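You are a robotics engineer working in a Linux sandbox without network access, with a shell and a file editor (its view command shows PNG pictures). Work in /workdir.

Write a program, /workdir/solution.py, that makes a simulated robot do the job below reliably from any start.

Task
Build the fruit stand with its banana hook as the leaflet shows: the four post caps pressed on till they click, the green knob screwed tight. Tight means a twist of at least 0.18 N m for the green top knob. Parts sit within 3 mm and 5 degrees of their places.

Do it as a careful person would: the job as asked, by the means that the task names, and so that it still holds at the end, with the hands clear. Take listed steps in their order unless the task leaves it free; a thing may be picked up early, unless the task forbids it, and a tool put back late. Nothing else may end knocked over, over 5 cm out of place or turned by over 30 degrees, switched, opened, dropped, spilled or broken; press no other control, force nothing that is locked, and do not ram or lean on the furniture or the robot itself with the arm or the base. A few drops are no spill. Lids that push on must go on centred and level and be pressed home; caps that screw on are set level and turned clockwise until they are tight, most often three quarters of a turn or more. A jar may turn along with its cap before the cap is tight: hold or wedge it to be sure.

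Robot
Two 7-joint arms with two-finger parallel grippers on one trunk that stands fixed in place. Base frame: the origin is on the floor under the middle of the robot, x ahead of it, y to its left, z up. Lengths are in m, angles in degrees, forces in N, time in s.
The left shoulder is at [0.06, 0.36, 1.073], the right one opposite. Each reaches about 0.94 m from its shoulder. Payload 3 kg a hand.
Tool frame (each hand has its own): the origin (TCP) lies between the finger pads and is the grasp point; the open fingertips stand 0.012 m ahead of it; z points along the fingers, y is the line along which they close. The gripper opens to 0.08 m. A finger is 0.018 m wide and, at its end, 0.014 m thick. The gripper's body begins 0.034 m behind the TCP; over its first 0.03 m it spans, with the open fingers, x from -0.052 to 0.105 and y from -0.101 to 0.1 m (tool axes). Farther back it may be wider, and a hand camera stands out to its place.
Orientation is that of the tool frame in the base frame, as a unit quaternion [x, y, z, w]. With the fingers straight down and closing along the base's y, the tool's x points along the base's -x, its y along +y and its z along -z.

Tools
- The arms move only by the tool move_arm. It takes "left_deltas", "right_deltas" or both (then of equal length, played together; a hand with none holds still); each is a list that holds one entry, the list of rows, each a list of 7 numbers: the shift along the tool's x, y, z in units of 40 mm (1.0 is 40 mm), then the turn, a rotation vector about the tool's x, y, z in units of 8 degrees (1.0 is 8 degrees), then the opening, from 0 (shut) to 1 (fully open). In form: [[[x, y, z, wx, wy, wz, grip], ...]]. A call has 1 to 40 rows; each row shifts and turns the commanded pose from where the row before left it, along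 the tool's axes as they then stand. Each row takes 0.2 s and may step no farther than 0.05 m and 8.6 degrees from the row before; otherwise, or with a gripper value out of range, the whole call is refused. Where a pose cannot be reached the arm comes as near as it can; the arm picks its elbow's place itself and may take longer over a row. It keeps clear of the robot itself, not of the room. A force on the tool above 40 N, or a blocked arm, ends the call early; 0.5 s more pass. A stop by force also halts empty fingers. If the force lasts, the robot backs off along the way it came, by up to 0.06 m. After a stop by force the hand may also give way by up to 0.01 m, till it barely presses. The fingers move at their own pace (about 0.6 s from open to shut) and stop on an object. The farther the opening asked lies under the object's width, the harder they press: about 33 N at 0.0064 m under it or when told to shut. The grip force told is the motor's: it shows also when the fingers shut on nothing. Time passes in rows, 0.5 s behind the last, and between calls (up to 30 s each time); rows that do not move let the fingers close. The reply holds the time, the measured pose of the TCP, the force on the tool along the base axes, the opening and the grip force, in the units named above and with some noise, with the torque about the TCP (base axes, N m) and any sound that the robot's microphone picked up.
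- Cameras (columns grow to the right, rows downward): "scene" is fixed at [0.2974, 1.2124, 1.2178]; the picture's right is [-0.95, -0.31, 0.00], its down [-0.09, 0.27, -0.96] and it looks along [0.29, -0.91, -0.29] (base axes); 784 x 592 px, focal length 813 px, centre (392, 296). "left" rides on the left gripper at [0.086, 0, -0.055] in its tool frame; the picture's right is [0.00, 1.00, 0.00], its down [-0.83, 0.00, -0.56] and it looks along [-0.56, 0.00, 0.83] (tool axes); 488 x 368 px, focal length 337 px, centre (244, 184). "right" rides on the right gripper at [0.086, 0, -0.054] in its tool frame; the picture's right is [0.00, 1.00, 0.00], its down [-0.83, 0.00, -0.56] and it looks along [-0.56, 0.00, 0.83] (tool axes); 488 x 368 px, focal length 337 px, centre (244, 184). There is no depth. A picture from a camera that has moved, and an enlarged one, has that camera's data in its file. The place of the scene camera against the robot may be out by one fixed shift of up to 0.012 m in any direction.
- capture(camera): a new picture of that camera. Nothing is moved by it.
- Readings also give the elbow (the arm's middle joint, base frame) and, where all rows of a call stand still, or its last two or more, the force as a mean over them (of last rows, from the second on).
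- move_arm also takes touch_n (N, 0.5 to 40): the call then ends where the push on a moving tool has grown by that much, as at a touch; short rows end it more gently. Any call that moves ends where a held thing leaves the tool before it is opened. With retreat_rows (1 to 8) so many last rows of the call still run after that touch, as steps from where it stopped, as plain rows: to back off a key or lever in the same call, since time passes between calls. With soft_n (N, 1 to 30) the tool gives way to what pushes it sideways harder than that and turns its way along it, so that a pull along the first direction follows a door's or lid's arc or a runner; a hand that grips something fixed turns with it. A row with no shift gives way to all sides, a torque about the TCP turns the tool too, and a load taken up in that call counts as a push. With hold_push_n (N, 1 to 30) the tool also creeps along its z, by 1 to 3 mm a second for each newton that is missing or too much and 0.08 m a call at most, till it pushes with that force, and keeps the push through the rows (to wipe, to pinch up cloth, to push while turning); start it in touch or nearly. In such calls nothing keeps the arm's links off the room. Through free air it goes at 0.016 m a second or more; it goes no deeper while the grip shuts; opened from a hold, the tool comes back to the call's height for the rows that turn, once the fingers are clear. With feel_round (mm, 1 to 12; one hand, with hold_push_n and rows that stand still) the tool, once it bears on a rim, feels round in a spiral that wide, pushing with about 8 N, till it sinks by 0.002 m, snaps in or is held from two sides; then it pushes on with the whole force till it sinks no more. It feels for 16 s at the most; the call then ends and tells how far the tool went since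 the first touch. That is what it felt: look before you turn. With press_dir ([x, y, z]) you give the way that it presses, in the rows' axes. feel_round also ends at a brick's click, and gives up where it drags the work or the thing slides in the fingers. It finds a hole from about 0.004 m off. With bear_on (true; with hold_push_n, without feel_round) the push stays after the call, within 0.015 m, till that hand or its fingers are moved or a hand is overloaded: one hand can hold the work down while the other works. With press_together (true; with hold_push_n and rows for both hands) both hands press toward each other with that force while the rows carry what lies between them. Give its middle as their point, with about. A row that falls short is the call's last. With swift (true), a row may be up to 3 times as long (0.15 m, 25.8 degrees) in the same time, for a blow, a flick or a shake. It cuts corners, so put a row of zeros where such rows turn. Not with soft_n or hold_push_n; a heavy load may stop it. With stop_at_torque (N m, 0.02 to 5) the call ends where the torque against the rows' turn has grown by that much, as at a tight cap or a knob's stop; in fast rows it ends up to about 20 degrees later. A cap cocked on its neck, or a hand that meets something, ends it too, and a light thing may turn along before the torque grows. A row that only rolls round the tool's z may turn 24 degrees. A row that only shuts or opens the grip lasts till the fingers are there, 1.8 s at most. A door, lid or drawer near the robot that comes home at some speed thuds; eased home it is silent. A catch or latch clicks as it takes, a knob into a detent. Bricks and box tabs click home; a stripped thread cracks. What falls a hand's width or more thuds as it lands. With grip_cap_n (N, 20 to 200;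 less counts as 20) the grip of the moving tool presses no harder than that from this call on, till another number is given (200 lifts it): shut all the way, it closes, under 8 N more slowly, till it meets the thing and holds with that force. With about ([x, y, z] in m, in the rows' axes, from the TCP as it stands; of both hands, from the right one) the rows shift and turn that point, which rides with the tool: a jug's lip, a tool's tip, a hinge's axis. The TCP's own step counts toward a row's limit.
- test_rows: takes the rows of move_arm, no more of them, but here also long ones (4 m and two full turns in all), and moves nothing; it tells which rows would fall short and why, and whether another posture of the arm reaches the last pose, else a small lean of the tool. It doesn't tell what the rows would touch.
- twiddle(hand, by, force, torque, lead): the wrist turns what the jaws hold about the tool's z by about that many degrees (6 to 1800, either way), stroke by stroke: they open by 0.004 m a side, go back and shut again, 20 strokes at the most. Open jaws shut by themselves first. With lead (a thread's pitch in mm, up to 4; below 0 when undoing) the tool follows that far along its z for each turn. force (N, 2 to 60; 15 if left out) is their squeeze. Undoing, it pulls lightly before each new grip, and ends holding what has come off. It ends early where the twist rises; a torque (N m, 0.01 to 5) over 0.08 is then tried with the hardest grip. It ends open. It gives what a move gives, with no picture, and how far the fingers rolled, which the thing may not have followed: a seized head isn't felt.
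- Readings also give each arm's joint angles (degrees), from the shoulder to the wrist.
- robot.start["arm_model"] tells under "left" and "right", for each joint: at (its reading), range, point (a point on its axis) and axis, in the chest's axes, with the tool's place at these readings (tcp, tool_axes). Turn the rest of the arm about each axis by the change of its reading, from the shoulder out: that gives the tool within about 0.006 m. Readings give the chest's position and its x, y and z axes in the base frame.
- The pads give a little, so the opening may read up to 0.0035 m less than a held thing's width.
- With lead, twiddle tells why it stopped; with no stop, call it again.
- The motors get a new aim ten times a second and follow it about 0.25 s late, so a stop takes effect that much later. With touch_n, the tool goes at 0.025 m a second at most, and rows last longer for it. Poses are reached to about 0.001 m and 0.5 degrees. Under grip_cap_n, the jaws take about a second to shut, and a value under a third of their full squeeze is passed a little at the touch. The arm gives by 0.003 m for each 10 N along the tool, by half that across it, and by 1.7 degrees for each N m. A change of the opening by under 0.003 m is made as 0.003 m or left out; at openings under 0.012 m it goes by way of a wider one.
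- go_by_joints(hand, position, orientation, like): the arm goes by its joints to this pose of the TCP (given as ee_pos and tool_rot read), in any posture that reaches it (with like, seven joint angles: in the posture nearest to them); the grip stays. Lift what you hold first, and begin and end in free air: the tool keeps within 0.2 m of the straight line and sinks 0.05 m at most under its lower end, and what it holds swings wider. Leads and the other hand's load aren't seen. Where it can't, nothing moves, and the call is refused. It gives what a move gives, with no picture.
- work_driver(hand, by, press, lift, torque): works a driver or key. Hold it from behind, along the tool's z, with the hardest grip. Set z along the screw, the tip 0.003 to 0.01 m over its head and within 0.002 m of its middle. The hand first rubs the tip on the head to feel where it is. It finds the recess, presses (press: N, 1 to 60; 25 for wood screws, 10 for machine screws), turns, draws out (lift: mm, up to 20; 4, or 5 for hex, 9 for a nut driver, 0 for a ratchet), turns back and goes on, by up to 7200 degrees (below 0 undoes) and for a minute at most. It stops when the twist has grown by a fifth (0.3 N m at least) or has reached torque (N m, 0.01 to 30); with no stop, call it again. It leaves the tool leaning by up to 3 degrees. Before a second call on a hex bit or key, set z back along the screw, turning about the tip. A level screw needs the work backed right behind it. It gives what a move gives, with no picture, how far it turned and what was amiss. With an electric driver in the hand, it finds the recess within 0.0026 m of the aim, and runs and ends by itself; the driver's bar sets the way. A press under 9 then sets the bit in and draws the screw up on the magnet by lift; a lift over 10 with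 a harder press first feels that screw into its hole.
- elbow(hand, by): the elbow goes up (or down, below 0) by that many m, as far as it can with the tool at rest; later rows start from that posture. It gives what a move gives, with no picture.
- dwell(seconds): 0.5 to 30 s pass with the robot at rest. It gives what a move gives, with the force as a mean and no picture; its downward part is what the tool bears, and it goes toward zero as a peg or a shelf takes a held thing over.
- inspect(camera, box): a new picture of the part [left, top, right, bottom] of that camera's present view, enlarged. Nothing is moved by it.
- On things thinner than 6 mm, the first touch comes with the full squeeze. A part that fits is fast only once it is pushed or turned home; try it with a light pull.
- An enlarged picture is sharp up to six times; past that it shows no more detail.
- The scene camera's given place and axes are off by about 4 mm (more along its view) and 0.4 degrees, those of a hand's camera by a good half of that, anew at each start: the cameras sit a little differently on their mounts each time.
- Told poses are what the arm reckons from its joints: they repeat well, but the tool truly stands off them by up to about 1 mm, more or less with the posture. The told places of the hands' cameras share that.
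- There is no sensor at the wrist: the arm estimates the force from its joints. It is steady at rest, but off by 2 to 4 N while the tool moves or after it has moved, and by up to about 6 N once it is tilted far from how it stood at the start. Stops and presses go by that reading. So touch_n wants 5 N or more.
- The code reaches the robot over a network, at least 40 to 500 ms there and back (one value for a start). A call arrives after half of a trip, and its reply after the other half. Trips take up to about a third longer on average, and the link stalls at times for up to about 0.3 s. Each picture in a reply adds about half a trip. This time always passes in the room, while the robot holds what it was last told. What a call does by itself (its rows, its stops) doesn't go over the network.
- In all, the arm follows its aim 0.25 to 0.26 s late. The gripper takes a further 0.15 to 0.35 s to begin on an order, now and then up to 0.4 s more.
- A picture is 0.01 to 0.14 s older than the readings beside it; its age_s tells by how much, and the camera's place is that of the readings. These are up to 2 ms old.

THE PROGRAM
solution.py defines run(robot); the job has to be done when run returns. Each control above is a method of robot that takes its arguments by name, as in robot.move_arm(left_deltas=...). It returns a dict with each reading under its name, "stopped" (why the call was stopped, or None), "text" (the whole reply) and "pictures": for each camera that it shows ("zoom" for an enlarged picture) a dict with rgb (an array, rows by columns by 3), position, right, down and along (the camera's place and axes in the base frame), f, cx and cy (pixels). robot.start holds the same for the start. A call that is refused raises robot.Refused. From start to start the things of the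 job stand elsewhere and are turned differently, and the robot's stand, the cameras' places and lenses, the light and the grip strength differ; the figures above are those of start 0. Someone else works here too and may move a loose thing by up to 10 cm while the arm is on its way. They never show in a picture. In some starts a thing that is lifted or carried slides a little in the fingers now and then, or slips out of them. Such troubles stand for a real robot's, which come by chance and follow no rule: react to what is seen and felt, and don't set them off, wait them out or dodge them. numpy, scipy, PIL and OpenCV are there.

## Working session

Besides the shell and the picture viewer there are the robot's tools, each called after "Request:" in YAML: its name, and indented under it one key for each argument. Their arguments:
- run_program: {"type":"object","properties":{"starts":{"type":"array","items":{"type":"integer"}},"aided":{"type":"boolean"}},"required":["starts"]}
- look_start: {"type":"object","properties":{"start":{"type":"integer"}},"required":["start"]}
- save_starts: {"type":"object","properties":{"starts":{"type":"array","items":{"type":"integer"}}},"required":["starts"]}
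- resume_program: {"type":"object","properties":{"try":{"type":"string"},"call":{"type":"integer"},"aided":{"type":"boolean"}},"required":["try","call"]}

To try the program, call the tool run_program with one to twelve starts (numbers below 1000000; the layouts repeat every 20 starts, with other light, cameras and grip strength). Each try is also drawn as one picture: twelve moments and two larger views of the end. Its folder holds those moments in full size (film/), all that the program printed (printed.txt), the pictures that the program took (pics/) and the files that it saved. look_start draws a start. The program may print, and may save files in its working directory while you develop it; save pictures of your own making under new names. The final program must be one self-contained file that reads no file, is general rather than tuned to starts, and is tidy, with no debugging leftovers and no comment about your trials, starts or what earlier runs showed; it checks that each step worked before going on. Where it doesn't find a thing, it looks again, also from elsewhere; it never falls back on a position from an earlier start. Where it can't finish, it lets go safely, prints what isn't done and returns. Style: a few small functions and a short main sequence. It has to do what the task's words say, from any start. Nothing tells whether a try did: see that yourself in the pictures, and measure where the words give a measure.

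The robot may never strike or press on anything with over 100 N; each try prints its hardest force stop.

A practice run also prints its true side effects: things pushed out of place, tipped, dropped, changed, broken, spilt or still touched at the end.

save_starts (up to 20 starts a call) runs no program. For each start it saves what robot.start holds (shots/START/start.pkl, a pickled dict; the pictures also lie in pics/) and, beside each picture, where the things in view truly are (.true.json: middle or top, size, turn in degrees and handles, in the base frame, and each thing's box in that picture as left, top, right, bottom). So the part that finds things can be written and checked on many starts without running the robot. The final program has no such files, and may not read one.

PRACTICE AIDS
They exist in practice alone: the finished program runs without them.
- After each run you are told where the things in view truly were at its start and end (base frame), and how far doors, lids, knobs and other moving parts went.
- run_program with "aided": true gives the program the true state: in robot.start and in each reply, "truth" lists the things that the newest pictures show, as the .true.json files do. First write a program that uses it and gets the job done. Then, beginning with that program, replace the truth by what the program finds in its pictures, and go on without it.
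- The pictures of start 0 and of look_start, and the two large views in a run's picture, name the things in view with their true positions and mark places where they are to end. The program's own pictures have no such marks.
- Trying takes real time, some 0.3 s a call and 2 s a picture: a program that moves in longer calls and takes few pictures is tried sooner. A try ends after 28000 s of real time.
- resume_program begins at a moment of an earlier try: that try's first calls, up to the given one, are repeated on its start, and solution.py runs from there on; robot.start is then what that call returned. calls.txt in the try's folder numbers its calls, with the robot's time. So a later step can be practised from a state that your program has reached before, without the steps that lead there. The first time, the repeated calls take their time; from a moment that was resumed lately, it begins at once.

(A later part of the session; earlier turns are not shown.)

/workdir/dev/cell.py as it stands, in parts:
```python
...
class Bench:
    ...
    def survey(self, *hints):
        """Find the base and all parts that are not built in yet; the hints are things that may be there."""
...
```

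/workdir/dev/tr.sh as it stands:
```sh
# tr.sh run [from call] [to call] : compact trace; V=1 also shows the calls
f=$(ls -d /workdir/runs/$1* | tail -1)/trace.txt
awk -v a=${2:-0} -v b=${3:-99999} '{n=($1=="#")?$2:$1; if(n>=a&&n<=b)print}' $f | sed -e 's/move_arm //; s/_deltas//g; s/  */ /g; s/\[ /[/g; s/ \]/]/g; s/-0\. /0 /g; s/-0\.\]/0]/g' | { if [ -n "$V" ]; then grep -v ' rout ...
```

Request:
run_program:
  starts: [100,102,111,112,113,114,115,116,117,118,119,120]

```text
start 100: the program ran to its end; ended at 1124 s after 624 calls; force stops 0; side effects: fc side0 is still touched; picture: runs/022_start100/film.png
truly, at the start (base frame, m): bamboo base with posts middle [0.701, 0.02, 0.788], turned -87.0 degrees; long dark board middle [0.867, 0.325, 0.765], turned -90.0 degrees; floor slat middle [0.713, 0.325, 0.755], turned -90.0 degrees; long dark board middle [0.829, 0.325, 0.765], turned -90.0 degrees; floor slat middle [0.669, 0.325, 0.755], turned -90.0 degrees; long dark board middle [0.791, 0.325, 0.765], turned -90.0 degrees; floor slat middle [0.625, 0.325, 0.755], turned -90.0 degrees; long dark board middle [0.753, 0.325, 0.765], turned -90.0 degrees; floor slat middle [0.581, 0.325, 0.755], turned -90.0 degrees; end board with hand slot middle [0.876, -0.227, 0.782], turned -89.0 degrees; notched bearer middle [0.714, -0.161, 0.758], turned -89.0 degrees; end board with hand slot middle [0.836, -0.228, 0.782], turned -89.0 degrees; notched bearer middle [0.715, -0.206, 0.758], turned -89.0 degrees; mast middle [0.859, -0.378, 0.873], turned -89.0 degrees; banana hook arm middle [0.714, -0.261, 0.76], turned -89.0 degrees; green top knob middle [0.629, -0.363, 0.761], turned -89.0 degrees
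truly, at the end (base frame, m): bamboo base with posts middle [0.644, 0.001, 0.788], turned -90.0 degrees; long dark board middle [0.536, -0.002, 0.854], turned -89.0 degrees; floor slat middle [0.605, 0.003, 0.775], turned -90.0 degrees; long dark board middle [0.537, 0.0, 0.777], turned -90.0 degrees; floor slat middle [0.641, 0.001, 0.775], turned -90.0 degrees; long dark board middle [0.706, 0.001, 0.811], turned -90.0 degrees; floor slat middle [0.568, 0.001, 0.775], turned -90.0 degrees; long dark board middle [0.706, 0.0, 0.777], turned -89.0 degrees; floor slat middle [0.676, 0.0, 0.775], turned -90.0 degrees; end board with hand slot middle [0.622, -0.111, 0.794], turned -180.0 degrees; notched bearer middle [0.622, 0.062, 0.764], turned -90.0 degrees; end board with hand slot middle [0.621, 0.113, 0.794], turned -180.0 degrees; notched bearer middle [0.622, -0.059, 0.764], turned -90.0 degrees; mast middle [0.861, -0.379, 0.873], turned -89.0 degrees; banana hook arm middle [0.717, -0.261, 0.76], turned -89.0 degrees; dark post cap middle [0.708, -0.331, 0.758], turned -89.0 degrees
the posts are not in the hands: trying again
the slat is not in the left hand: trying again
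the fingers met something over the slat: trying again
the slat is not where it was: trying again
the long board is not where it was: trying again
the long board is not in the left hand: trying again
the long board is not where it was: trying again
FAILED the long board does not go in

start 102: the program ran to its end; ended at 324 s after 165 calls; force stops 0; side effects: none; picture: runs/022_start102/film.png
truly, at the start (base frame, m): bamboo base with posts middle [0.767, 0.017, 0.788], turned -88.0 degrees; long dark board middle [0.867, 0.325, 0.765], turned -90.0 degrees; floor slat middle [0.713, 0.325, 0.755], turned -90.0 degrees; long dark board middle [0.829, 0.325, 0.765], turned -90.0 degrees; floor slat middle [0.669, 0.325, 0.755], turned -90.0 degrees; long dark board middle [0.791, 0.325, 0.765], turned -90.0 degrees; floor slat middle [0.625, 0.325, 0.755], turned -90.0 degrees; long dark board middle [0.753, 0.325, 0.765], turned -90.0 degrees; floor slat middle [0.581, 0.325, 0.755], turned -90.0 degrees; end board with hand slot middle [0.865, -0.235, 0.782], turned -90.0 degrees; notched bearer middle [0.705, -0.165, 0.758], turned -90.0 degrees; end board with hand slot middle [0.825, -0.235, 0.782], turned -90.0 degrees; notched bearer middle [0.705, -0.21, 0.758], turned -90.0 degrees; mast middle [0.845, -0.385, 0.873], turned -90.0 degrees; banana hook arm middle [0.703, -0.265, 0.76], turned -90.0 degrees; green top knob middle [0.615, -0.365, 0.761], turned -90.0 degrees
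truly, at the end (base frame, m): bamboo base with posts middle [0.703, 0.015, 0.788], turned -90.0 degrees; long dark board middle [0.867, 0.325, 0.765], turned -90.0 degrees; floor slat middle [0.713, 0.325, 0.755], turned -90.0 degrees; long dark board middle [0.829, 0.325, 0.765], turned -90.0 degrees; floor slat middle [0.669, 0.325, 0.755], turned -90.0 degrees; long dark board middle [0.791, 0.325, 0.765], turned -90.0 degrees; floor slat middle [0.625, 0.325, 0.755], turned -90.0 degrees; long dark board middle [0.753, 0.325, 0.765], turned -90.0 degrees; floor slat middle [0.581, 0.325, 0.755], turned -90.0 degrees; end board with hand slot middle [0.865, -0.235, 0.782], turned -90.0 degrees; notched bearer middle [0.703, -0.135, 0.747], turned -87.0 degrees; end board with hand slot middle [0.825, -0.235, 0.782], turned -90.0 degrees; notched bearer middle [0.68, 0.075, 0.764], turned -90.0 degrees; mast middle [0.845, -0.385, 0.873], turned -90.0 degrees; banana hook arm middle [0.703, -0.265, 0.76], turned -90.0 degrees; green top knob middle [0.615, -0.365, 0.761], turned -90.0 degrees
the right arm stopped on its way: stopped in row 7 (right hand): the held thing left the t: trying again
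the bearer is not where it was: trying again
the bearer is not where it was: trying again
FAILED the bearer is not where it was

start 111: the program ran to its end; ended at 1153 s after 612 calls; force stops 0; side effects: none; picture: runs/022_start111/film.png
truly, at the start (base frame, m): bamboo base with posts middle [0.762, 0.013, 0.788], turned -88.0 degrees; long dark board middle [0.867, 0.325, 0.765], turned -90.0 degrees; floor slat middle [0.713, 0.325, 0.755], turned -90.0 degrees; long dark board middle [0.829, 0.325, 0.765], turned -90.0 degrees; floor slat middle [0.669, 0.325, 0.755], turned -90.0 degrees; long dark board middle [0.791, 0.325, 0.765], turned -90.0 degrees; floor slat middle [0.625, 0.325, 0.755], turned -90.0 degrees; long dark board middle [0.753, 0.325, 0.765], turned -90.0 degrees; floor slat middle [0.581, 0.325, 0.755], turned -90.0 degrees; end board with hand slot middle [0.866, -0.241, 0.782], turned -93.0 degrees; notched bearer middle [0.709, -0.164, 0.758], turned -93.0 degrees; end board with hand slot middle [0.826, -0.239, 0.782], turned -93.0 degrees; notched bearer middle [0.707, -0.209, 0.758], turned -93.0 degrees; mast middle [0.839, -0.39, 0.873], turned -93.0 degrees; banana hook arm middle [0.702, -0.264, 0.76], turned -93.0 degrees; green top knob middle [0.61, -0.36, 0.761], turned -93.0 degrees
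truly, at the end (base frame, m): bamboo base with posts middle [0.761, 0.012, 0.788], turned -88.0 degrees; long dark board middle [0.654, 0.008, 0.811], turned -88.0 degrees; floor slat middle [0.685, 0.009, 0.775], turned -88.0 degrees; long dark board middle [0.823, 0.013, 0.811], turned -88.0 degrees; floor slat middle [0.721, 0.01, 0.775], turned -88.0 degrees; long dark board middle [0.653, 0.007, 0.777], turned -88.0 degrees; floor slat middle [0.757, 0.011, 0.775], turned -88.0 degrees; long dark board middle [0.823, 0.012, 0.777], turned -88.0 degrees; floor slat middle [0.793, 0.011, 0.775], turned -88.0 degrees; end board with hand slot middle [0.741, -0.101, 0.794], turned -179.0 degrees; notched bearer middle [0.74, -0.048, 0.764], turned -88.0 degrees; end board with hand slot middle [0.734, 0.123, 0.794], turned -178.0 degrees; notched bearer middle [0.737, 0.071, 0.764], turned -88.0 degrees; mast middle [0.861, 0.015, 0.886], turned -88.0 degrees; banana hook arm middle [0.796, 0.014, 0.99], turned -89.0 degrees; green top knob middle [0.857, 0.015, 1.014], turned 173.0 degrees

start 112: the program ran to its end; ended at 2409 s after 1118 calls; force stops 2, the hardest at 40 N; side effects: fc base is still touched; fc cap0 is still touched; picture: runs/022_start112/film.png
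truly, at the start (base frame, m): bamboo base with posts middle [0.735, 0.02, 0.788], turned -90.0 degrees; long dark board middle [0.862, 0.312, 0.765], turned -92.0 degrees; floor slat middle [0.708, 0.316, 0.755], turned -92.0 degrees; long dark board middle [0.824, 0.313, 0.765], turned -92.0 degrees; floor slat middle [0.664, 0.317, 0.755], turned -92.0 degrees; long dark board middle [0.786, 0.314, 0.765], turned -92.0 degrees; floor slat middle [0.62, 0.319, 0.755], turned -92.0 degrees; long dark board middle [0.748, 0.315, 0.765], turned -92.0 degrees; floor slat middle [0.576, 0.32, 0.755], turned -92.0 degrees; end board with hand slot middle [0.876, -0.235, 0.782], turned -87.0 degrees; notched bearer middle [0.713, -0.173, 0.758], turned -87.0 degrees; end board with hand slot middle [0.836, -0.237, 0.782], turned -87.0 degrees; notched bearer middle [0.715, -0.218, 0.758], turned -87.0 degrees; mast middle [0.863, -0.386, 0.873], turned -87.0 degrees; banana hook arm middle [0.715, -0.273, 0.76], turned -87.0 degrees; green top knob middle [0.632, -0.377, 0.761], turned -87.0 degrees
truly, at the end (base frame, m): bamboo base with posts middle [0.645, 0.0, 0.788], turned -90.0 degrees; long dark board middle [0.537, 0.0, 0.811], turned -90.0 degrees; floor slat middle [0.569, -0.001, 0.775], turned -90.0 degrees; long dark board middle [0.706, 0.0, 0.811], turned -90.0 degrees; floor slat middle [0.605, 0.0, 0.775], turned -90.0 degrees; long dark board middle [0.537, -0.001, 0.777], turned -90.0 degrees; floor slat middle [0.641, 0.0, 0.775], turned -90.0 degrees; long dark board middle [0.706, -0.001, 0.777], turned -90.0 degrees; floor slat middle [0.677, -0.001, 0.775], turned -90.0 degrees; end board with hand slot middle [0.622, -0.112, 0.794],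 turned 180.0 degrees; notched bearer middle [0.622, -0.06, 0.764], turned -90.0 degrees; end board with hand slot middle [0.622, 0.112, 0.794], turned -180.0 degrees; notched bearer middle [0.622, 0.061, 0.764], turned -90.0 degrees; mast middle [0.744, 0.001, 0.886], turned 0.0 degrees; banana hook arm middle [0.679, 0.002, 0.99], turned -91.0 degrees; green top knob middle [0.741, 0.001, 1.014], turned -179.0 degrees
the long board is not where it was: trying again
the cap is not in the right hand: trying again
the fingers met something over the cap: trying again
the fingers met something over the cap: trying again
SKIPPED cap the fingers met something over the cap
the fingers met something over the cap: trying again
the fingers met something over the cap: trying again
the fingers met something over the cap: trying again
SKIPPED cap the fingers met something over the cap
the fingers met something over the cap: trying again
the fingers met something over the cap: trying again
the fingers met something over the cap: trying again
the fingers met something over the cap: trying again
the fingers met something over the cap: trying again
the fingers met something over the cap: trying again
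SKIPPED cap the cap is not where it was
the posts are not in the hands: trying again
the posts are not in the hands: trying again
the posts are not in the hands: trying again
FAILED the posts are not in the hands

start 113: the program ran to its end; ended at 2090 s after 1099 calls; force stops 2, the hardest at 40 N; side effects: fc end1 is still touched; picture: runs/022_start113/film.png
truly, at the start (base frame, m): bamboo base with posts middle [0.785, 0.012, 0.788], turned -87.0 degrees; long dark board middle [0.861, 0.307, 0.765], turned -91.0 degrees; floor slat middle [0.707, 0.309, 0.755], turned -91.0 degrees; long dark board middle [0.823, 0.307, 0.765], turned -91.0 degrees; floor slat middle [0.663, 0.309, 0.755], turned -91.0 degrees; long dark board middle [0.785, 0.308, 0.765], turned -91.0 degrees; floor slat middle [0.619, 0.31, 0.755], turned -91.0 degrees; long dark board middle [0.747, 0.308, 0.765], turned -91.0 degrees; floor slat middle [0.575, 0.31, 0.755], turned -91.0 degrees; end board with hand slot middle [0.88, -0.232, 0.782], turned -88.0 degrees; notched bearer middle [0.718, -0.167, 0.758], turned -88.0 degrees; end board with hand slot middle [0.84, -0.233, 0.782], turned -88.0 degrees; notched bearer middle [0.719, -0.212, 0.758], turned -88.0 degrees; mast middle [0.864, -0.383, 0.873], turned -88.0 degrees; banana hook arm middle [0.719, -0.267, 0.76], turned -88.0 degrees; green top knob middle [0.634, -0.37, 0.761], turned -88.0 degrees
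truly, at the end (base frame, m): bamboo base with posts middle [0.644, 0.002, 0.788], turned -90.0 degrees; long dark board middle [0.536, 0.0, 0.811], turned -90.0 degrees; floor slat middle [0.603, 0.002, 0.775], turned -90.0 degrees; long dark board middle [0.706, 0.001, 0.811], turned -90.0 degrees; floor slat middle [0.566, 0.001, 0.775], turned -90.0 degrees; long dark board middle [0.536, 0.001, 0.777], turned -90.0 degrees; floor slat middle [0.639, 0.002, 0.775], turned -90.0 degrees; long dark board middle [0.706, 0.001, 0.777], turned -90.0 degrees; floor slat middle [0.674, 0.001, 0.775], turned -90.0 degrees; end board with hand slot middle [0.622, -0.11, 0.794], turned 180.0 degrees; notched bearer middle [0.62, -0.059, 0.764], turned -90.0 degrees; end board with hand slot middle [0.622, 0.114, 0.794], turned -180.0 degrees; notched bearer middle [0.62, 0.062, 0.764], turned -90.0 degrees; mast middle [0.744, 0.002, 0.886], turned 0.0 degrees; banana hook arm middle [0.679, 0.003, 0.991], turned -91.0 degrees; green top knob middle [0.741, 0.002, 1.014], turned -176.0 degrees
the slat is not in the left hand: trying again
the slat is not where it was: trying again
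the fingers met something over the cap: trying again
the fingers met something over the cap: trying again
the cap is not where it was: trying again
SKIPPED cap the cap is not where it was
the fingers met something over the cap: trying again
the fingers met something over the cap: trying again
the fingers met something over the cap: trying again
SKIPPED cap the fingers met something over the cap
the cap is not where it was: trying again
the fingers met something over the cap: trying again
the fingers met something over the cap: trying again
SKIPPED cap the cap is not where it was
the cap is not where it was: trying again
the fingers met something over the cap: trying again
the fingers met something over the cap: trying again
SKIPPED cap the fingers met something over the cap
the fingers met something over a post: trying again
the fingers met something over a post: trying again
the fingers met something over a post: trying again
FAILED the fingers met something over a post

start 114: the program ran to its end; ended at 1354 s after 693 calls; force stops 3, the hardest at 40 N; side effects: none; picture: runs/022_start114/film.png
truly, at the start (base frame, m): bamboo base with posts middle [0.77, 0.019, 0.788], turned -86.0 degrees; long dark board middle [0.87, 0.314, 0.765], turned -91.0 degrees; floor slat middle [0.716, 0.317, 0.755], turned -91.0 degrees; long dark board middle [0.832, 0.314, 0.765], turned -91.0 degrees; floor slat middle [0.672, 0.318, 0.755], turned -91.0 degrees; long dark board middle [0.794, 0.315, 0.765], turned -91.0 degrees; floor slat middle [0.628, 0.319, 0.755], turned -91.0 degrees; long dark board middle [0.756, 0.316, 0.765], turned -91.0 degrees; floor slat middle [0.584, 0.32, 0.755], turned -91.0 degrees; end board with hand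 slot middle [0.865, -0.229, 0.782], turned -86.0 degrees; notched bearer middle [0.701, -0.17, 0.758], turned -86.0 degrees; end board with hand slot middle [0.825, -0.232, 0.782], turned -86.0 degrees; notched bearer middle [0.704, -0.215, 0.758], turned -86.0 degrees; mast middle [0.855, -0.38, 0.873], turned -86.0 degrees; banana hook arm middle [0.705, -0.27, 0.76], turned -86.0 degrees; green top knob middle [0.625, -0.376, 0.761], turned -86.0 degrees
truly, at the end (base frame, m): bamboo base with posts middle [0.77, 0.019, 0.788], turned -86.0 degrees; long dark board middle [0.662, 0.011, 0.811], turned -86.0 degrees; floor slat middle [0.693, 0.013, 0.775], turned -86.0 degrees; long dark board middle [0.832, 0.021, 0.811], turned -86.0 degrees; floor slat middle [0.73, 0.016, 0.775], turned -86.0 degrees; long dark board middle [0.663, 0.01, 0.777], turned -86.0 degrees; floor slat middle [0.766, 0.019, 0.775], turned -86.0 degrees; long dark board middle [0.832, 0.022, 0.777], turned -86.0 degrees; floor slat middle [0.801, 0.019, 0.775], turned -86.0 degrees; end board with hand slot middle [0.755, -0.094, 0.794], turned -176.0 degrees; notched bearer middle [0.752, -0.043, 0.764], turned -86.0 degrees; end board with hand slot middle [0.739, 0.129, 0.794], turned -176.0 degrees; notched bearer middle [0.743, 0.077, 0.764], turned -86.0 degrees; mast middle [0.869, 0.026, 0.886], turned 4.0 degrees; banana hook arm middle [0.805, 0.021, 0.99], turned -87.0 degrees; green top knob middle [0.866, 0.025, 1.014], turned -171.0 degrees
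the cap is not where it was: trying again
the cap is not in the right hand: trying again
the cap is not where it was: trying again

start 115: the program ran to its end; ended at 729 s after 481 calls; force stops 0; side effects: fc side3 is still touched; picture: runs/022_start115/film.png
truly, at the start (base frame, m): bamboo base with posts middle [0.746, 0.024, 0.788], turned -89.0 degrees; long dark board middle [0.867, 0.325, 0.765], turned -90.0 degrees; floor slat middle [0.713, 0.325, 0.755], turned -90.0 degrees; long dark board middle [0.829, 0.325, 0.765], turned -90.0 degrees; floor slat middle [0.669, 0.325, 0.755], turned -90.0 degrees; long dark board middle [0.791, 0.325, 0.765], turned -90.0 degrees; floor slat middle [0.625, 0.325, 0.755], turned -90.0 degrees; long dark board middle [0.753, 0.325, 0.765], turned -90.0 degrees; floor slat middle [0.581, 0.325, 0.755], turned -90.0 degrees; end board with hand slot middle [0.863, -0.235, 0.782], turned -87.0 degrees; notched bearer middle [0.699, -0.174, 0.758], turned -87.0 degrees; end board with hand slot middle [0.823, -0.237, 0.782], turned -87.0 degrees; notched bearer middle [0.702, -0.219, 0.758], turned -87.0 degrees; mast middle [0.851, -0.386, 0.873], turned -87.0 degrees; banana hook arm middle [0.702, -0.274, 0.76], turned -87.0 degrees; green top knob middle [0.62, -0.378, 0.761], turned -87.0 degrees
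truly, at the end (base frame, m): bamboo base with posts middle [0.645, -0.001, 0.788], turned -90.0 degrees; long dark board middle [0.867, 0.325, 0.765], turned -90.0 degrees; floor slat middle [0.569, -0.002, 0.775], turned -90.0 degrees; long dark board middle [0.829, 0.325, 0.765], turned -90.0 degrees; floor slat middle [0.605, -0.001, 0.775], turned -90.0 degrees; long dark board middle [0.791, 0.325, 0.765], turned -90.0 degrees; floor slat middle [0.64, -0.002, 0.775], turned -90.0 degrees; long dark board middle [0.698, 0.001, 0.855], turned -91.0 degrees; floor slat middle [0.677, -0.002, 0.775], turned -90.0 degrees; end board with hand slot middle [0.622, -0.112, 0.794], turned 180.0 degrees; notched bearer middle [0.622, -0.061, 0.764], turned -90.0 degrees; end board with hand slot middle [0.622, 0.112, 0.794], turned 180.0 degrees; notched bearer middle [0.623, 0.059, 0.764], turned -91.0 degrees; banana hook arm middle [0.703, -0.274, 0.76], turned -87.0 degrees; green top knob middle [0.62, -0.378, 0.761], turned -87.0 degrees; dark post cap middle [0.696, -0.344, 0.758], turned -87.0 degrees
the long board does not go in: trying again
the long board does not go in: trying again
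the long board does not go in: trying again
FAILED the long board does not go in

start 116: the program ran to its end; ended at 623 s after 514 calls; force stops 0; side effects: fc side3 is still touched; picture: runs/022_start116/film.png
truly, at the start (base frame, m): bamboo base with posts middle [0.71, 0.033, 0.788], turned -89.0 degrees; long dark board middle [0.868, 0.323, 0.765], turned -91.0 degrees; floor slat middle [0.714, 0.325, 0.755], turned -91.0 degrees; long dark board middle [0.83, 0.323, 0.765], turned -91.0 degrees; floor slat middle [0.67, 0.325, 0.755], turned -91.0 degrees; long dark board middle [0.792, 0.324, 0.765], turned -91.0 degrees; floor slat middle [0.626, 0.326, 0.755], turned -91.0 degrees; long dark board middle [0.754, 0.324, 0.765], turned -91.0 degrees; floor slat middle [0.582, 0.326, 0.755], turned -91.0 degrees; end board with hand slot middle [0.865, -0.235, 0.782], turned -90.0 degrees; notched bearer middle [0.705, -0.165, 0.758], turned -90.0 degrees; end board with hand slot middle [0.825, -0.235, 0.782], turned -90.0 degrees; notched bearer middle [0.705, -0.21, 0.758], turned -90.0 degrees; mast middle [0.845, -0.385, 0.873], turned -90.0 degrees; banana hook arm middle [0.703, -0.265, 0.76], turned -90.0 degrees; green top knob middle [0.615, -0.365, 0.761], turned -90.0 degrees
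truly, at the end (base frame, m): bamboo base with posts middle [0.644, -0.001, 0.788], turned -90.0 degrees; long dark board middle [0.868, 0.323, 0.765], turned -91.0 degrees; floor slat middle [0.568, -0.001, 0.775], turned -90.0 degrees; long dark board middle [0.83, 0.323, 0.765], turned -91.0 degrees; floor slat middle [0.603, 0.0, 0.775], turned -90.0 degrees; long dark board middle [0.792, 0.324, 0.765], turned -91.0 degrees; floor slat middle [0.64, 0.0, 0.775], turned -90.0 degrees; long dark board middle [0.697, 0.001, 0.855], turned -91.0 degrees; floor slat middle [0.675, -0.002, 0.775], turned -90.0 degrees; end board with hand slot middle [0.621, -0.112, 0.794], turned 180.0 degrees; notched bearer middle [0.621, -0.061, 0.764], turned -90.0 degrees; end board with hand slot middle [0.621, 0.112, 0.794], turned 180.0 degrees; notched bearer middle [0.622, 0.06, 0.764], turned -90.0 degrees; mast middle [0.846, -0.385, 0.873], turned -90.0 degrees; banana hook arm middle [0.704, -0.265, 0.76], turned -90.0 degrees; green top knob middle [0.616, -0.365, 0.761], turned -90.0 degrees
the long board does not go in: trying again
the long board does not go in: trying again
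the long board does not go in: trying again
FAILED the long board does not go in

start 117: the program ran to its end; ended at 1193 s after 610 calls; force stops 0; side effects: none; picture: runs/022_start117/film.png
truly, at the start (base frame, m): bamboo base with posts middle [0.72, 0.029, 0.788], turned -90.0 degrees; long dark board middle [0.867, 0.325, 0.765], turned -90.0 degrees; floor slat middle [0.713, 0.325, 0.755], turned -90.0 degrees; long dark board middle [0.829, 0.325, 0.765], turned -90.0 degrees; floor slat middle [0.669, 0.325, 0.755], turned -90.0 degrees; long dark board middle [0.791, 0.325, 0.765], turned -90.0 degrees; floor slat middle [0.625, 0.325, 0.755], turned -90.0 degrees; long dark board middle [0.753, 0.325, 0.765], turned -90.0 degrees; floor slat middle [0.581, 0.325, 0.755], turned -90.0 degrees; end board with hand slot middle [0.865, -0.235, 0.782], turned -90.0 degrees; notched bearer middle [0.705, -0.165, 0.758], turned -90.0 degrees; end board with hand slot middle [0.825, -0.235, 0.782], turned -90.0 degrees; notched bearer middle [0.705, -0.21, 0.758], turned -90.0 degrees; mast middle [0.845, -0.385, 0.873], turned -90.0 degrees; banana hook arm middle [0.703, -0.265, 0.76], turned -90.0 degrees; green top knob middle [0.615, -0.365, 0.761], turned -90.0 degrees
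truly, at the end (base frame, m): bamboo base with posts middle [0.718, 0.028, 0.788], turned -90.0 degrees; long dark board middle [0.61, 0.028, 0.811], turned -90.0 degrees; floor slat middle [0.64, 0.028, 0.775], turned -90.0 degrees; long dark board middle [0.78, 0.026, 0.811], turned -90.0 degrees; floor slat middle [0.677, 0.029, 0.775], turned -91.0 degrees; long dark board middle [0.61, 0.028, 0.777], turned -90.0 degrees; floor slat middle [0.713, 0.027, 0.775], turned -90.0 degrees; long dark board middle [0.78, 0.026, 0.777], turned -91.0 degrees; floor slat middle [0.748, 0.027, 0.775], turned -91.0 degrees; end board with hand slot middle [0.694, -0.084, 0.794], turned 179.0 degrees; notched bearer middle [0.694, -0.032, 0.764], turned -90.0 degrees; end board with hand slot middle [0.695, 0.14, 0.794], turned 179.0 degrees; notched bearer middle [0.695, 0.088, 0.764], turned -90.0 degrees; mast middle [0.818, 0.027, 0.886], turned 0.0 degrees; banana hook arm middle [0.752, 0.028, 0.99], turned -91.0 degrees; green top knob middle [0.814, 0.027, 1.014], turned -173.0 degrees

start 118: the program ran to its end; ended at 1850 s after 1000 calls; force stops 1, the hardest at 40 N; side effects: fc base is still touched; picture: runs/022_start118/film.png
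truly, at the start (base frame, m): bamboo base with posts middle [0.764, 0.033, 0.788], turned -87.0 degrees; long dark board middle [0.867, 0.325, 0.765], turned -90.0 degrees; floor slat middle [0.713, 0.325, 0.755], turned -90.0 degrees; long dark board middle [0.829, 0.325, 0.765], turned -90.0 degrees; floor slat middle [0.669, 0.325, 0.755], turned -90.0 degrees; long dark board middle [0.791, 0.325, 0.765], turned -90.0 degrees; floor slat middle [0.625, 0.325, 0.755], turned -90.0 degrees; long dark board middle [0.753, 0.325, 0.765], turned -90.0 degrees; floor slat middle [0.581, 0.325, 0.755], turned -90.0 degrees; end board with hand slot middle [0.865, -0.235, 0.782], turned -90.0 degrees; notched bearer middle [0.705, -0.165, 0.758], turned -90.0 degrees; end board with hand slot middle [0.825, -0.235, 0.782], turned -90.0 degrees; notched bearer middle [0.705, -0.21, 0.758], turned -90.0 degrees; mast middle [0.845, -0.385, 0.873], turned -90.0 degrees; banana hook arm middle [0.703, -0.265, 0.76], turned -90.0 degrees; green top knob middle [0.615, -0.365, 0.761], turned -90.0 degrees
truly, at the end (base frame, m): bamboo base with posts middle [0.644, -0.001, 0.788], turned -90.0 degrees; long dark board middle [0.536, -0.001, 0.811], turned -90.0 degrees; floor slat middle [0.567, -0.002, 0.775], turned -90.0 degrees; long dark board middle [0.706, -0.002, 0.811], turned -90.0 degrees; floor slat middle [0.603, -0.001, 0.775], turned -90.0 degrees; long dark board middle [0.536, -0.002, 0.777], turned -90.0 degrees; floor slat middle [0.639, -0.001, 0.775], turned -90.0 degrees; long dark board middle [0.705, -0.002, 0.777], turned -90.0 degrees; floor slat middle [0.674, -0.003, 0.775], turned -90.0 degrees; end board with hand slot middle [0.622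, -0.113, 0.794], turned -180.0 degrees; notched bearer middle [0.62, -0.061, 0.764], turned -90.0 degrees; end board with hand slot middle [0.621, 0.111, 0.794], turned 180.0 degrees; notched bearer middle [0.62, 0.059, 0.764], turned -90.0 degrees; mast middle [0.744, -0.001, 0.886], turned 0.0 degrees; banana hook arm middle [0.679, 0.001, 0.991], turned -91.0 degrees; green top knob middle [0.74, -0.001, 1.014], turned -179.0 degrees
the posts are not in the hands: trying again
the cap is not in the right hand: trying again
the fingers met something over the cap: trying again
the fingers met something over the cap: trying again
SKIPPED cap the cap is not where it was
the cap is not where it was: trying again
the cap is not where it was: trying again
the fingers met something over the cap: trying again
SKIPPED cap the fingers met something over the cap
the fingers met something over the cap: trying again
the fingers met something over the cap: trying again
the cap is not where it was: trying again
SKIPPED cap the cap is not where it was
the posts are not in the hands: trying again
the posts are not in the hands: trying again
the posts are not in the hands: trying again
FAILED the posts are not in the hands

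start 119: the program ran to its end; ended at 501 s after 329 calls; force stops 0; side effects: fc slat3 is still touched; picture: runs/022_start119/film.png
truly, at the start (base frame, m): bamboo base with posts middle [0.788, 0.02, 0.788], turned -96.0 degrees; long dark board middle [0.867, 0.325, 0.765], turned -90.0 degrees; floor slat middle [0.713, 0.325, 0.755], turned -90.0 degrees; long dark board middle [0.829, 0.325, 0.765], turned -90.0 degrees; floor slat middle [0.669, 0.325, 0.755], turned -90.0 degrees; long dark board middle [0.791, 0.325, 0.765], turned -90.0 degrees; floor slat middle [0.625, 0.325, 0.755], turned -90.0 degrees; long dark board middle [0.753, 0.325, 0.765], turned -90.0 degrees; floor slat middle [0.581, 0.325, 0.755], turned -90.0 degrees; end board with hand slot middle [0.865, -0.235, 0.782], turned -90.0 degrees; notched bearer middle [0.705, -0.165, 0.758], turned -90.0 degrees; end board with hand slot middle [0.825, -0.235, 0.782], turned -90.0 degrees; notched bearer middle [0.705, -0.21, 0.758], turned -90.0 degrees; mast middle [0.845, -0.385, 0.873], turned -90.0 degrees; banana hook arm middle [0.703, -0.265, 0.76], turned -90.0 degrees; green top knob middle [0.615, -0.365, 0.761], turned -90.0 degrees
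truly, at the end (base frame, m): bamboo base with posts middle [0.643, 0.0, 0.788], turned -90.0 degrees; long dark board middle [0.867, 0.325, 0.765], turned -90.0 degrees; floor slat middle [0.713, 0.325, 0.755], turned -90.0 degrees; long dark board middle [0.829, 0.325, 0.765], turned -90.0 degrees; floor slat middle [0.669, 0.325, 0.755], turned -90.0 degrees; long dark board middle [0.791, 0.325, 0.765], turned -90.0 degrees; floor slat middle [0.625, 0.325, 0.755], turned -90.0 degrees; long dark board middle [0.753, 0.325, 0.765], turned -90.0 degrees; floor slat middle [0.674, 0.001, 0.789], turned -90.0 degrees; end board with hand slot middle [0.865, -0.235, 0.782], turned -90.0 degrees; notched bearer middle [0.62, -0.06, 0.764], turned -90.0 degrees; end board with hand slot middle [0.825, -0.235, 0.782], turned -90.0 degrees; notched bearer middle [0.62, 0.062, 0.765], turned -90.0 degrees; banana hook arm middle [0.703, -0.265, 0.76], turned -90.0 degrees; green top knob middle [0.615, -0.365, 0.761], turned -90.0 degrees; dark post cap middle [0.692, -0.335, 0.758], turned -90.0 degrees
the bearer is not in the right hand: trying again
the bearer is not in the left hand: trying again
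the slat does not go in: trying again
the slat does not go in: trying again
the slat does not go in: trying again
FAILED the slat does not go in

start 120: the program ran to its end; ended at 1914 s after 973 calls; force stops 1, the hardest at 40 N; side effects: fc base is still touched; picture: runs/022_start120/film.png
truly, at the start (base frame, m): bamboo base with posts middle [0.701, 0.02, 0.788], turned -87.0 degrees; long dark board middle [0.867, 0.325, 0.765], turned -90.0 degrees; floor slat middle [0.713, 0.325, 0.755], turned -90.0 degrees; long dark board middle [0.829, 0.325, 0.765], turned -90.0 degrees; floor slat middle [0.669, 0.325, 0.755], turned -90.0 degrees; long dark board middle [0.791, 0.325, 0.765], turned -90.0 degrees; floor slat middle [0.625, 0.325, 0.755], turned -90.0 degrees; long dark board middle [0.753, 0.325, 0.765], turned -90.0 degrees; floor slat middle [0.581, 0.325, 0.755], turned -90.0 degrees; end board with hand slot middle [0.876, -0.227, 0.782], turned -89.0 degrees; notched bearer middle [0.714, -0.161, 0.758], turned -89.0 degrees; end board with hand slot middle [0.836, -0.228, 0.782], turned -89.0 degrees; notched bearer middle [0.715, -0.206, 0.758], turned -89.0 degrees; mast middle [0.859, -0.378, 0.873], turned -89.0 degrees; banana hook arm middle [0.714, -0.261, 0.76], turned -89.0 degrees; green top knob middle [0.629, -0.363, 0.761], turned -89.0 degrees
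truly, at the end (base frame, m): bamboo base with posts middle [0.645, 0.001, 0.788], turned -90.0 degrees; long dark board middle [0.537, -0.001, 0.811], turned -90.0 degrees; floor slat middle [0.569, 0.0, 0.775], turned -90.0 degrees; long dark board middle [0.707, 0.0, 0.811], turned -90.0 degrees; floor slat middle [0.605, 0.002, 0.775], turned -90.0 degrees; long dark board middle [0.538, 0.001, 0.777], turned -90.0 degrees; floor slat middle [0.641, -0.001, 0.775], turned -90.0 degrees; long dark board middle [0.707, -0.001, 0.777], turned -90.0 degrees; floor slat middle [0.677, -0.001, 0.775], turned -90.0 degrees; end board with hand slot middle [0.622, -0.111, 0.794], turned 180.0 degrees; notched bearer middle [0.623, -0.059, 0.764], turned -90.0 degrees; end board with hand slot middle [0.622, 0.113, 0.794], turned 180.0 degrees; notched bearer middle [0.623, 0.061, 0.764], turned -90.0 degrees; mast middle [0.745, 0.001, 0.886], turned 0.0 degrees; banana hook arm middle [0.68, 0.002, 0.99], turned -91.0 degrees; green top knob middle [0.741, 0.001, 1.014], turned -178.0 degrees
the long board does not sit right: trying again
the cap is not in the right hand: trying again
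the fingers met something over the cap: trying again
the fingers met something over the cap: trying again
SKIPPED cap the fingers met something over the cap
the fingers met something over the cap: trying again
the fingers met something over the cap: trying again
the cap is not where it was: trying again
SKIPPED cap the fingers met something over the cap
the cap is not where it was: trying again
the cap is not where it was: trying again
the cap is not where it was: trying again
SKIPPED cap the cap is not where it was
the left arm stopped on its way: out of reach: trying again
the posts are not in the hands: trying again
the posts are not in the hands: trying again
FAILED the posts are not in the hands
```

```bash
cd /workdir
cat > dev/ev.sh <<'E'
# ev.sh RUN [n before]: lines leading up to each setback
W=${W:-190} sh /workdir/dev/tr.sh $1 | sed -e 's/np.float64//g; s/\(\.[0-9][0-9]\)[0-9]*/\1/g' | grep -v '   find ' | grep -B${2:-3} -m${3:-99} SETBACK
E
for s in 112 113 114 118 120; do echo "=== $s"; sh dev/ev.sh 022_start$s 4 3; done
```

```text
=== 112
# 366 placed long board [-0.77 0.36 0.14] [0 -0.26 0.05]
# 366 === STEP 15 long board wall 464
# 366 plan long board left [823.85 313.91 748.33] hold [0. 0. 25.] [0. 0 180.] cant [0. 0. 0.] heads -92.0 -90.0 cost 8.4
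# 371 look_over long board [6.64 0.33 0] [0 0 -0.1] 0.18
# 371 SETBACK the long board is not where it was
--
# 422 plan cap right [713.36 -341.59 744.] hold [0. 0. 14.] [0. 0 90.] cant [0. 0. 0.] heads 61.0 90.0 cost 17.4
# 427 look_over cap [-0.57 -0.26 0.] [0. 0 0.] 0.93
# 429 look_over cap [-0.14 0.76 0.] [0. 0. 0] 0.87
432 right {'right': 1} [0.71, -0.34, 0.76] F [1.1, -0.8, 3.8] w 0.04 E [0.34, -0.31, 1.23] J [11.1, 45.5, -9.8, 100.6, 12.2, 34.8, -66.3] stopped in row 1 (right hand): the force o
# 432 SETBACK the cap is not in the right hand
--
464 right {'right': 5, 'touch_n': 10} [0.71, -0.34, 0.79] F [0.0, -1.5, 4.3] w 0.08 E [0.32, -0.33, 1.25] J [7.9, 40.7, -6.6, 102.3, 7.0, 37.4, -63.0] stops so far: 1, the hardest
# 465 look_over cap [-0.17 0.79 0.] [0. 0. 0.] 0.67
466 right {'right': 1} [0.71, -0.34, 0.79] F [-0.1, -1.5, 4.2] w 0.05 E [0.32, -0.33, 1.25] J [7.9, 40.7, -6.6, 102.3, 7.0, 37.4, -63.0] stops so far: 1, the hardest at 40 N
467 right {'right': 9, 'touch_n': 10} [0.71, -0.33, 0.76] F [-1.3, -2.3, 2.0] w 0.05 E [0.34, -0.33, 1.23] J [7.4, 45.2, -5.8, 100.7, 7.2, 34.4, -63.1] stopped in row 9 (right h
# 467 SETBACK the fingers met something over the cap
=== 113
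# 170 plan slat left [664.06 309.7 746.55] hold [0. 0. 14.5] [0. 0 180.] cant [0. 0. 0.] heads -91.0 -90.0 cost 22.5
# 175 look_over slat [-2.93 0.74 0.] [0. 0 0.1] 0.97
# 177 look_over slat [0. -0.24 0.] [0 0 0.] 0.97
181 left {'left': 7} [0.66, 0.30, 0.79] F [0.7, -0.2, 2.5] w 0.0 E [0.30, 0.34, 1.28] J [2.2, 34.9, 2.8, 114.1, -3.3, 30.8, -83.2] stopped in row 5 (left hand): the held thing lef
# 181 SETBACK the slat is not in the left hand
--
# 234 placed slat [0.27 -0.3 0.3] [-0.16 -0.17 0.24]
# 234 === STEP 9 slat wall 272
# 234 plan slat left [706.95 306.41 745.77] hold [0. 0. 14.5] [0. 0 180.] cant [0. 0. 0.] heads -91.0 -90.0 cost 88.6
# 239 look_over slat [2.62 2.17 0] [0 0 0.35] 0.04
# 239 SETBACK the slat is not where it was
--
# 455 plan cap right [712.41 -336.04 741.21] hold [0. 0. 14.] [0. 0 90.] cant [0. 0. 0.] heads 60.0 90.0 cost 17.4
# 460 look_over cap [2.34 2.35 0.] [0. 0. 0.] 0.93
# 462 look_over cap [-1.3 4.87 0.] [0. 0 0.] 0.65
464 right {'right': 9, 'touch_n': 10} [0.71, -0.33, 0.76] F [-1.2, -1.6, 1.2] w 0.05 E [0.33, -0.29, 1.23] J [17.8, 47.1, -16.5, 99.5, 20.3, 36.5, -70.3] stopped in row 9 (right han
# 464 SETBACK the fingers met something over the cap
=== 114
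# 414 === STEP 17 cap wall 485
# 414 plan cap right [704.54 -406.02 746.62] hold [0. 0. 14.] [0. 0 90.] cant [0. 0. 0.] heads 60.0 90.0 cost 17.3
# 419 look_over cap [-0.76 1.12 0.] [0 0 0] 0.95
# 421 look_over cap [5.72 1.42 0.] [0 0. 0.] 0.0
# 421 SETBACK the cap is not where it was
--
# 445 plan cap right [766. -335.99 744.88] hold [0. 0. 14.] [0. 0 90.] cant [0. 0. 0.] heads 120.0 90.0 cost 18.3
# 450 look_over cap [0.36 0.87 0.] [0. 0 0.] 0.95
# 452 look_over cap [-0.3 -0.31 0.] [0. 0. 0.] 0.93
455 right {'right': 1} [0.76, -0.33, 0.76] F [0.5, -0.2, 0.6] w 0.04 E [0.36, -0.32, 1.19] J [9.1, 53.1, -8.5, 85.4, 10.0, 42.3, -123.3] stopped in row 1 (right hand): the force 
# 455 SETBACK the cap is not in the right hand
--
537 left {'left': 2} [0.60, 0.29, 1.07] F [-0.4, -0.9, -0.3] w 0.07 E [0.16, 0.36, 1.38] J [-10.8, 4.1, 8.3, 114.7, 30.4, 70.9, -114.7] stops so far: 2, the hardest at 40 N
538 right {'right': 19} [0.77, -0.39, 0.93] F [0.4, 0.0, 0.1] w 0.07 E [0.32, -0.32, 1.26] J [13.3, 39.4, -21.0, 84.4, 14.9, 59.0, -41.4] stops so far: 2, the hardest at 40 N
539 right {'right': 4} [0.77, -0.40, 0.85] F [0.1, 0.5, -0.1] w 0.07 E [0.33, -0.32, 1.24] J [11.5, 45.3, -18.7, 85.9, 16.9, 51.4, -42.4] stops so far: 2, the hardest at 40 N
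# 540 look_over cap [2.65 1.57 0] [0 0 0] 0.0
# 540 SETBACK the cap is not where it was
=== 118
# 24 find end board [531.09 -366.69 748.4] 90.3 0.18 30.0
# 24 survey [740.55 31.67 740.] missing []
# 24 === STEP 2 wall 50
# 30 see_stand [741.25 32.42 740.] 2.98 [0.73 0.71 0] 0.85
# 35 SETBACK the posts are not in the hands
--
# 453 plan cap right [692.26 -399.53 743.95] hold [0. 0. 14.] [0. 0 90.] cant [0. 0. 0.] heads 60.0 90.0 cost 17.2
# 458 look_over cap [0.62 1.88 0.] [0. 0 0.] 0.95
# 460 look_over cap [0. 1. 0.] [0 0. 0.] 0.64
463 right {'right': 1} [0.69, -0.39, 0.76] F [-1.1, -1.2, 1.9] w 0.04 E [0.33, -0.32, 1.24] J [11.3, 43.8, -14.9, 105.4, 18.9, 33.2, -75.4] stopped in row 1 (right hand): the for
# 463 SETBACK the cap is not in the right hand
--
495 right {'right': 6, 'touch_n': 10} [0.69, -0.39, 0.79] F [-1.1, -1.1, 2.4] w 0.07 E [0.32, -0.33, 1.26] J [8.9, 39.0, -12.6, 106.8, 13.5, 35.6, -71.8] stops so far: 1, the har
# 496 look_over cap [0.06 1.47 0.] [0 0 0.] 0.65
497 right {'right': 1} [0.69, -0.39, 0.79] F [-1.1, -1.1, 2.3] w 0.05 E [0.32, -0.33, 1.26] J [8.9, 39.0, -12.6, 106.8, 13.5, 35.6, -71.8] stops so far: 1, the hardest at 40 N
498 right {'right': 9, 'touch_n': 10} [0.69, -0.39, 0.76] F [-1.6, -1.2, 1.7] w 0.05 E [0.33, -0.33, 1.24] J [7.8, 43.2, -11.1, 105.4, 14.1, 32.8, -72.3] stopped in row 9 (righ
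# 498 SETBACK the fingers met something over the cap
=== 120
# 302 entered long board ((0.93), (1.04)) None
# 303 set_in long board above -1.0 None
# 308 measure long board part [2.41 -0.18 -0.04] [0. 0.7 -0.51] base [0.47 0.13 0.] [-0.06] share 0.95 cam [0.49 -0.09 0.8]
# 308 placed long board [3.25 -0.22 -1.03] [0.16 0.51 -0.34]
# 308 SETBACK the long board does not sit right
--
# 444 plan cap right [710.26 -395.11 743.36] hold [0. 0. 14.] [0. 0 90.] cant [0. 0. 0.] heads 60.0 90.0 cost 17.4
# 449 look_over cap [-0.5 0.75 0.] [0. 0 0] 0.93
# 451 look_over cap [-0.11 0.2 0.] [0. 0. 0] 0.78
454 right {'right': 1} [0.71, -0.39, 0.76] F [0.3, 0.4, 1.9] w 0.03 E [0.34, -0.32, 1.23] J [11.4, 46.3, -15.1, 100.5, 18.8, 35.8, -74.6] stopped in row 1 (right hand): the force
# 454 SETBACK the cap is not in the right hand
--
486 right {'right': 5, 'touch_n': 10} [0.71, -0.39, 0.79] F [1.5, 1.0, 0.1] w 0.07 E [0.32, -0.33, 1.25] J [9.2, 41.6, -12.9, 102.1, 14.4, 38.0, -71.6] stops so far: 1, the harde
# 487 look_over cap [-0.47 1.86 0.] [0 0 0.] 0.65
488 right {'right': 1} [0.71, -0.39, 0.79] F [1.5, 1.0, 0.1] w 0.05 E [0.32, -0.33, 1.25] J [9.2, 41.6, -12.9, 102.1, 14.4, 38.0, -71.6] stops so far: 1, the hardest at 40 N
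489 right {'right': 9, 'touch_n': 10} [0.71, -0.39, 0.76] F [0.0, 2.6, 0.8] w 0.05 E [0.34, -0.33, 1.23] J [8.1, 45.8, -11.7, 100.5, 14.9, 35.1, -71.9] stopped in row 9 (right h
# 489 SETBACK the fingers met something over the cap
```

```bash
cd /workdir; for s in 100 102 119; do echo "=== $s"; sh dev/ev.sh 022_start$s 3 9 | sed 's/E \[.*J \[[^]]*\]//'; done; grep -h "left the tool" runs/022*/trace.txt | grep -v SETBACK | sed 's/E \[.*J \[[^]]*\]//' | cut -c1-330
```

```text
=== 100
# 24 survey [677.17 18.49 740.] missing []
# 24 === STEP 2 wall 55
# 30 see_stand [678.61 18.2 740.] 2.94 [1.42 -0.37 0] 0.86
# 35 SETBACK the posts are not in the hands
--
# 187 look_over slat [-0.97 -0.26 0] [0. 0 0.13] 0.97
# 189 look_over slat [0. -0.17 0.] [0 0 0] 0.97
193 left {'left': 7} [0.62, 0.32, 0.79] F [-2.0, -1.1, -0.5] w 0.0  stopped in row 5 (left hand): the held thing l
# 193 SETBACK the slat is not in the left hand
--
# 220 look_over slat [0.01 -0.22 0.] [0. 0 0.09] 0.97
# 222 look_over slat [0 -0.17 0.] [0 0 0] 0.97
224 left {'left': 9, 'touch_n': 10} [0.67, 0.32, 0.77] F [0.3, -0.7, 0.6] w 0.03  stopped in row 8 (left hand): the f
# 224 SETBACK the fingers met something over the slat
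--
# 300 === STEP 9 slat wall 335
# 300 plan slat left [712.51 323.89 745.51] hold [0. 0. 14.5] [0. 0 180.] cant [0. 0. 0.] heads -90.0 -90.0 cost 88.2
# 305 look_over slat [-1.62 0.42 0.] [0 0. 0.4] 0.0
# 305 SETBACK the slat is not where it was
--
# 491 === STEP 15 long board wall 556
# 491 plan long board left [790.59 324.55 745.2] hold [0. 0. 25.] [0. 0 180.] cant [0. 0. 0.] heads -90.0 -90.0 cost 8.0
# 496 look_over long board [5.75 0.12 0] [0. 0 -0.14] 0.14
# 496 SETBACK the long board is not where it was
--
# 520 plan long board left [538.78 4.41 792.73] hold [0. 0. 25.] [0. 0 180.] cant [0. 0. 0.] heads -90.0 -90.0 cost 6.3
# 525 look_over long board [-1.55 3.39 0.] [0 0 0.29] 0.63
# 527 look_over long board [0. 0.55 0] [0. 0 -0.13] 0.73
# 530 SETBACK the long board is not in the left hand
--
# 556 survey [621.41 1.61 740.] missing []
# 556 plan long board left [538.72 3.29 792.07] hold [0. 0. 25.] [0. 0 180.] cant [0. 0. 0.] heads -90.0 -90.0 cost 6.4
# 561 look_over long board [-0.58 2.37 0] [0 0 -0.5] 0.57
# 561 SETBACK the long board is not where it was
--
# 623 in_hand [0. 0 -0.07] [0 0.09 0.] 0.54 0.94
# 623 measure long board part [-0.37 -0.02 0.3] [-0.01 1.36 0.05] base [-0.13 0. 0] [-0.01] share 0.75 cam [0.45 -0.09 -0.87]
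# 623 entered long board ((1.35), (4.58)) None
# 624 SETBACK the long board does not go in
=== 102
# 75 look_over bearer [-0.34 -0.01 0.] [0. 0. 0.03] 1.0
# 77 look_over bearer [0.34 -0.02 0.] [0 0. -0.07] 1.0
82 right {'right': 8} [0.69, -0.10, 0.89] F [1.7, 2.7, 2.3] w 0.0  stopped in row 7 (right hand): the held thing le
# 82 SETBACK the right arm stopped on its way: stopped in row 7 (right hand): the held thing left the tool; the commanded pose is now the measured one
--
# 108 survey [679.81 14.77 740.] missing []
# 108 plan bearer right [703.17 -135.43 735.14] hold [0. 0. 20.] [0. 0 0.] cant [0. 0. 0.] heads 0.0 0.0 cost 107.2
# 111 look_over bearer [-1.92 -2.74 0] [0 0. 0.08] 0.2
# 111 SETBACK the bearer is not where it was
--
# 135 survey [679.69 14.91 740.] missing []
# 135 plan bearer right [703.16 -135.18 733.18] hold [0. 0. 20.] [0. 0 0.] cant [0. 0. 0.] heads 0.0 0.0 cost 107.4
# 138 look_over bearer [-0.77 -3.44 0.] [0 0 -0.09] 0.23
# 138 SETBACK the bearer is not where it was
--
# 162 survey [679.61 14.5 740.] missing []
# 162 plan bearer right [703.3 -134.87 732.55] hold [0. 0. 20.] [0. 0 0.] cant [0. 0. 0.] heads 0.0 0.0 cost 104.8
# 165 look_over bearer [-0.43 -3.83 0.] [0 0 0.05] 0.2
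# 165 SETBACK the bearer is not where it was
=== 119
# 50 look_over bearer [0.16 0.03 0] [0 0. 0.06] 0.98
# 58 measure bearer part [-0.04 -0.01 0.45] [0 -0.05 0.08] base [-0.16 -0.53 0] [-0.1] share 0.95 cam [-0.12 0.28 -0.39]
59 right {'right': 7} [0.67, 0.07, 0.78] F [-0.4, -1.2, 1.5] w 0.0  stopped in row 6 (right hand): the held thing
# 59 SETBACK the bearer is not in the right hand
--
# 90 look_over bearer [-2.27 0.24 0] [0 0. 0.04] 0.81
# 92 look_over bearer [-0.47 0.09 0] [0 0. -0.05] 0.78
96 left {'left': 7} [0.67, 0.07, 0.81] F [-1.9, -0.2, -0.7] w 0.0  stopped in row 6 (left hand): the held thing lef
# 96 SETBACK the bearer is not in the left hand
--
# 201 lined [-0.32 0 10.84] [-0.18 -0.16 0.02] aim 0.21
# 204 measure slat part [-1.34 0.05 1.56] [0.02 -1.91 0.16] base [-0.09 -0.23 0] [-0.05] share 0.89 cam [0.52 0. -0.71]
# 204 entered slat ((1.82), (5.14)) None
# 205 SETBACK the slat does not go in
--
# 244 lined [-0.09 0.17 11.17] [-0.12 0.01 -0.16] aim 0.32
# 247 measure slat part [0.24 0. 0.23] [-0.01 -1.75 -0.01] base [0.09 0.31 0.] [0.07] share 0.93 cam [0.4 0.03 -0.24]
# 247 entered slat ((0.75), (4.31)) None
# 248 SETBACK the slat does not go in
--
# 284 lined [-0.02 -0.11 10.65] [-0.24 0.15 -0.07] aim 0.42
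# 287 measure slat part [0.06 0.01 0.71] [0.01 -1.66 0.02] base [0.07 0.2 0] [0.09] share 0.95 cam [0.27 0.09 -0.66]
# 287 entered slat ((0.78), (4.41)) None
# 288 SETBACK the slat does not go in
--
# 325 lined [0.03 -0.05 10.24] [0. 0.18 0.01] aim 0.21
# 328 measure slat part [0.19 -0.03 0.69] [-0.03 -1.72 -0.08] base [-0.11 0.08 0] [0.06] share 0.89 cam [0.2 -0.02 -0.9]
# 328 entered slat ((0.60), (4.72)) None
# 329 SETBACK the slat does not go in
193 move_arm left {'left_deltas': 7} [0.6248, 0.3247, 0.7954] F [-2.0, -1.1, -0.5] w 0.0  stopped in row 5 (left hand): the held thing left the tool; the commanded pose is now the measured one stopped in row 5 (left hand): the held thing left the tool; the commanded pose is now the measured one
82 move_arm right {'right_deltas': 8} [0.6919, -0.1034, 0.8928] F [1.7, 2.7, 2.3] w 0.0  stopped in row 7 (right hand): the held thing left the tool; the commanded pose is now the measured one heard: thud stopped in row 7 (right hand): the held thing left the tool; the commanded pose is now the measured one
181 move_arm left {'left_deltas': 7} [0.6635, 0.3072, 0.792] F [0.7, -0.2, 2.5] w 0.0  stopped in row 5 (left hand): the held thing left the tool; the commanded pose is now the measured one stopped in row 5 (left hand): the held thing left the tool; the commanded pose is now the measured one
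59 move_arm right {'right_deltas': 7} [0.6795, 0.0753, 0.7869] F [-0.4, -1.2, 1.5] w 0.0  stopped in row 6 (right hand): the held thing left the tool; the commanded pose is now the measured one stopped in row 6 (right hand): the held thing left the tool; the commanded pose is now the measured one
96 move_arm left {'left_deltas': 7} [0.678, 0.0744, 0.8165] F [-1.9, -0.2, -0.7] w 0.0  stopped in row 6 (left hand): the held thing left the tool; the commanded pose is now the measured one stopped in row 6 (left hand): the held thing left the tool; the commanded pose is now the measured one
```

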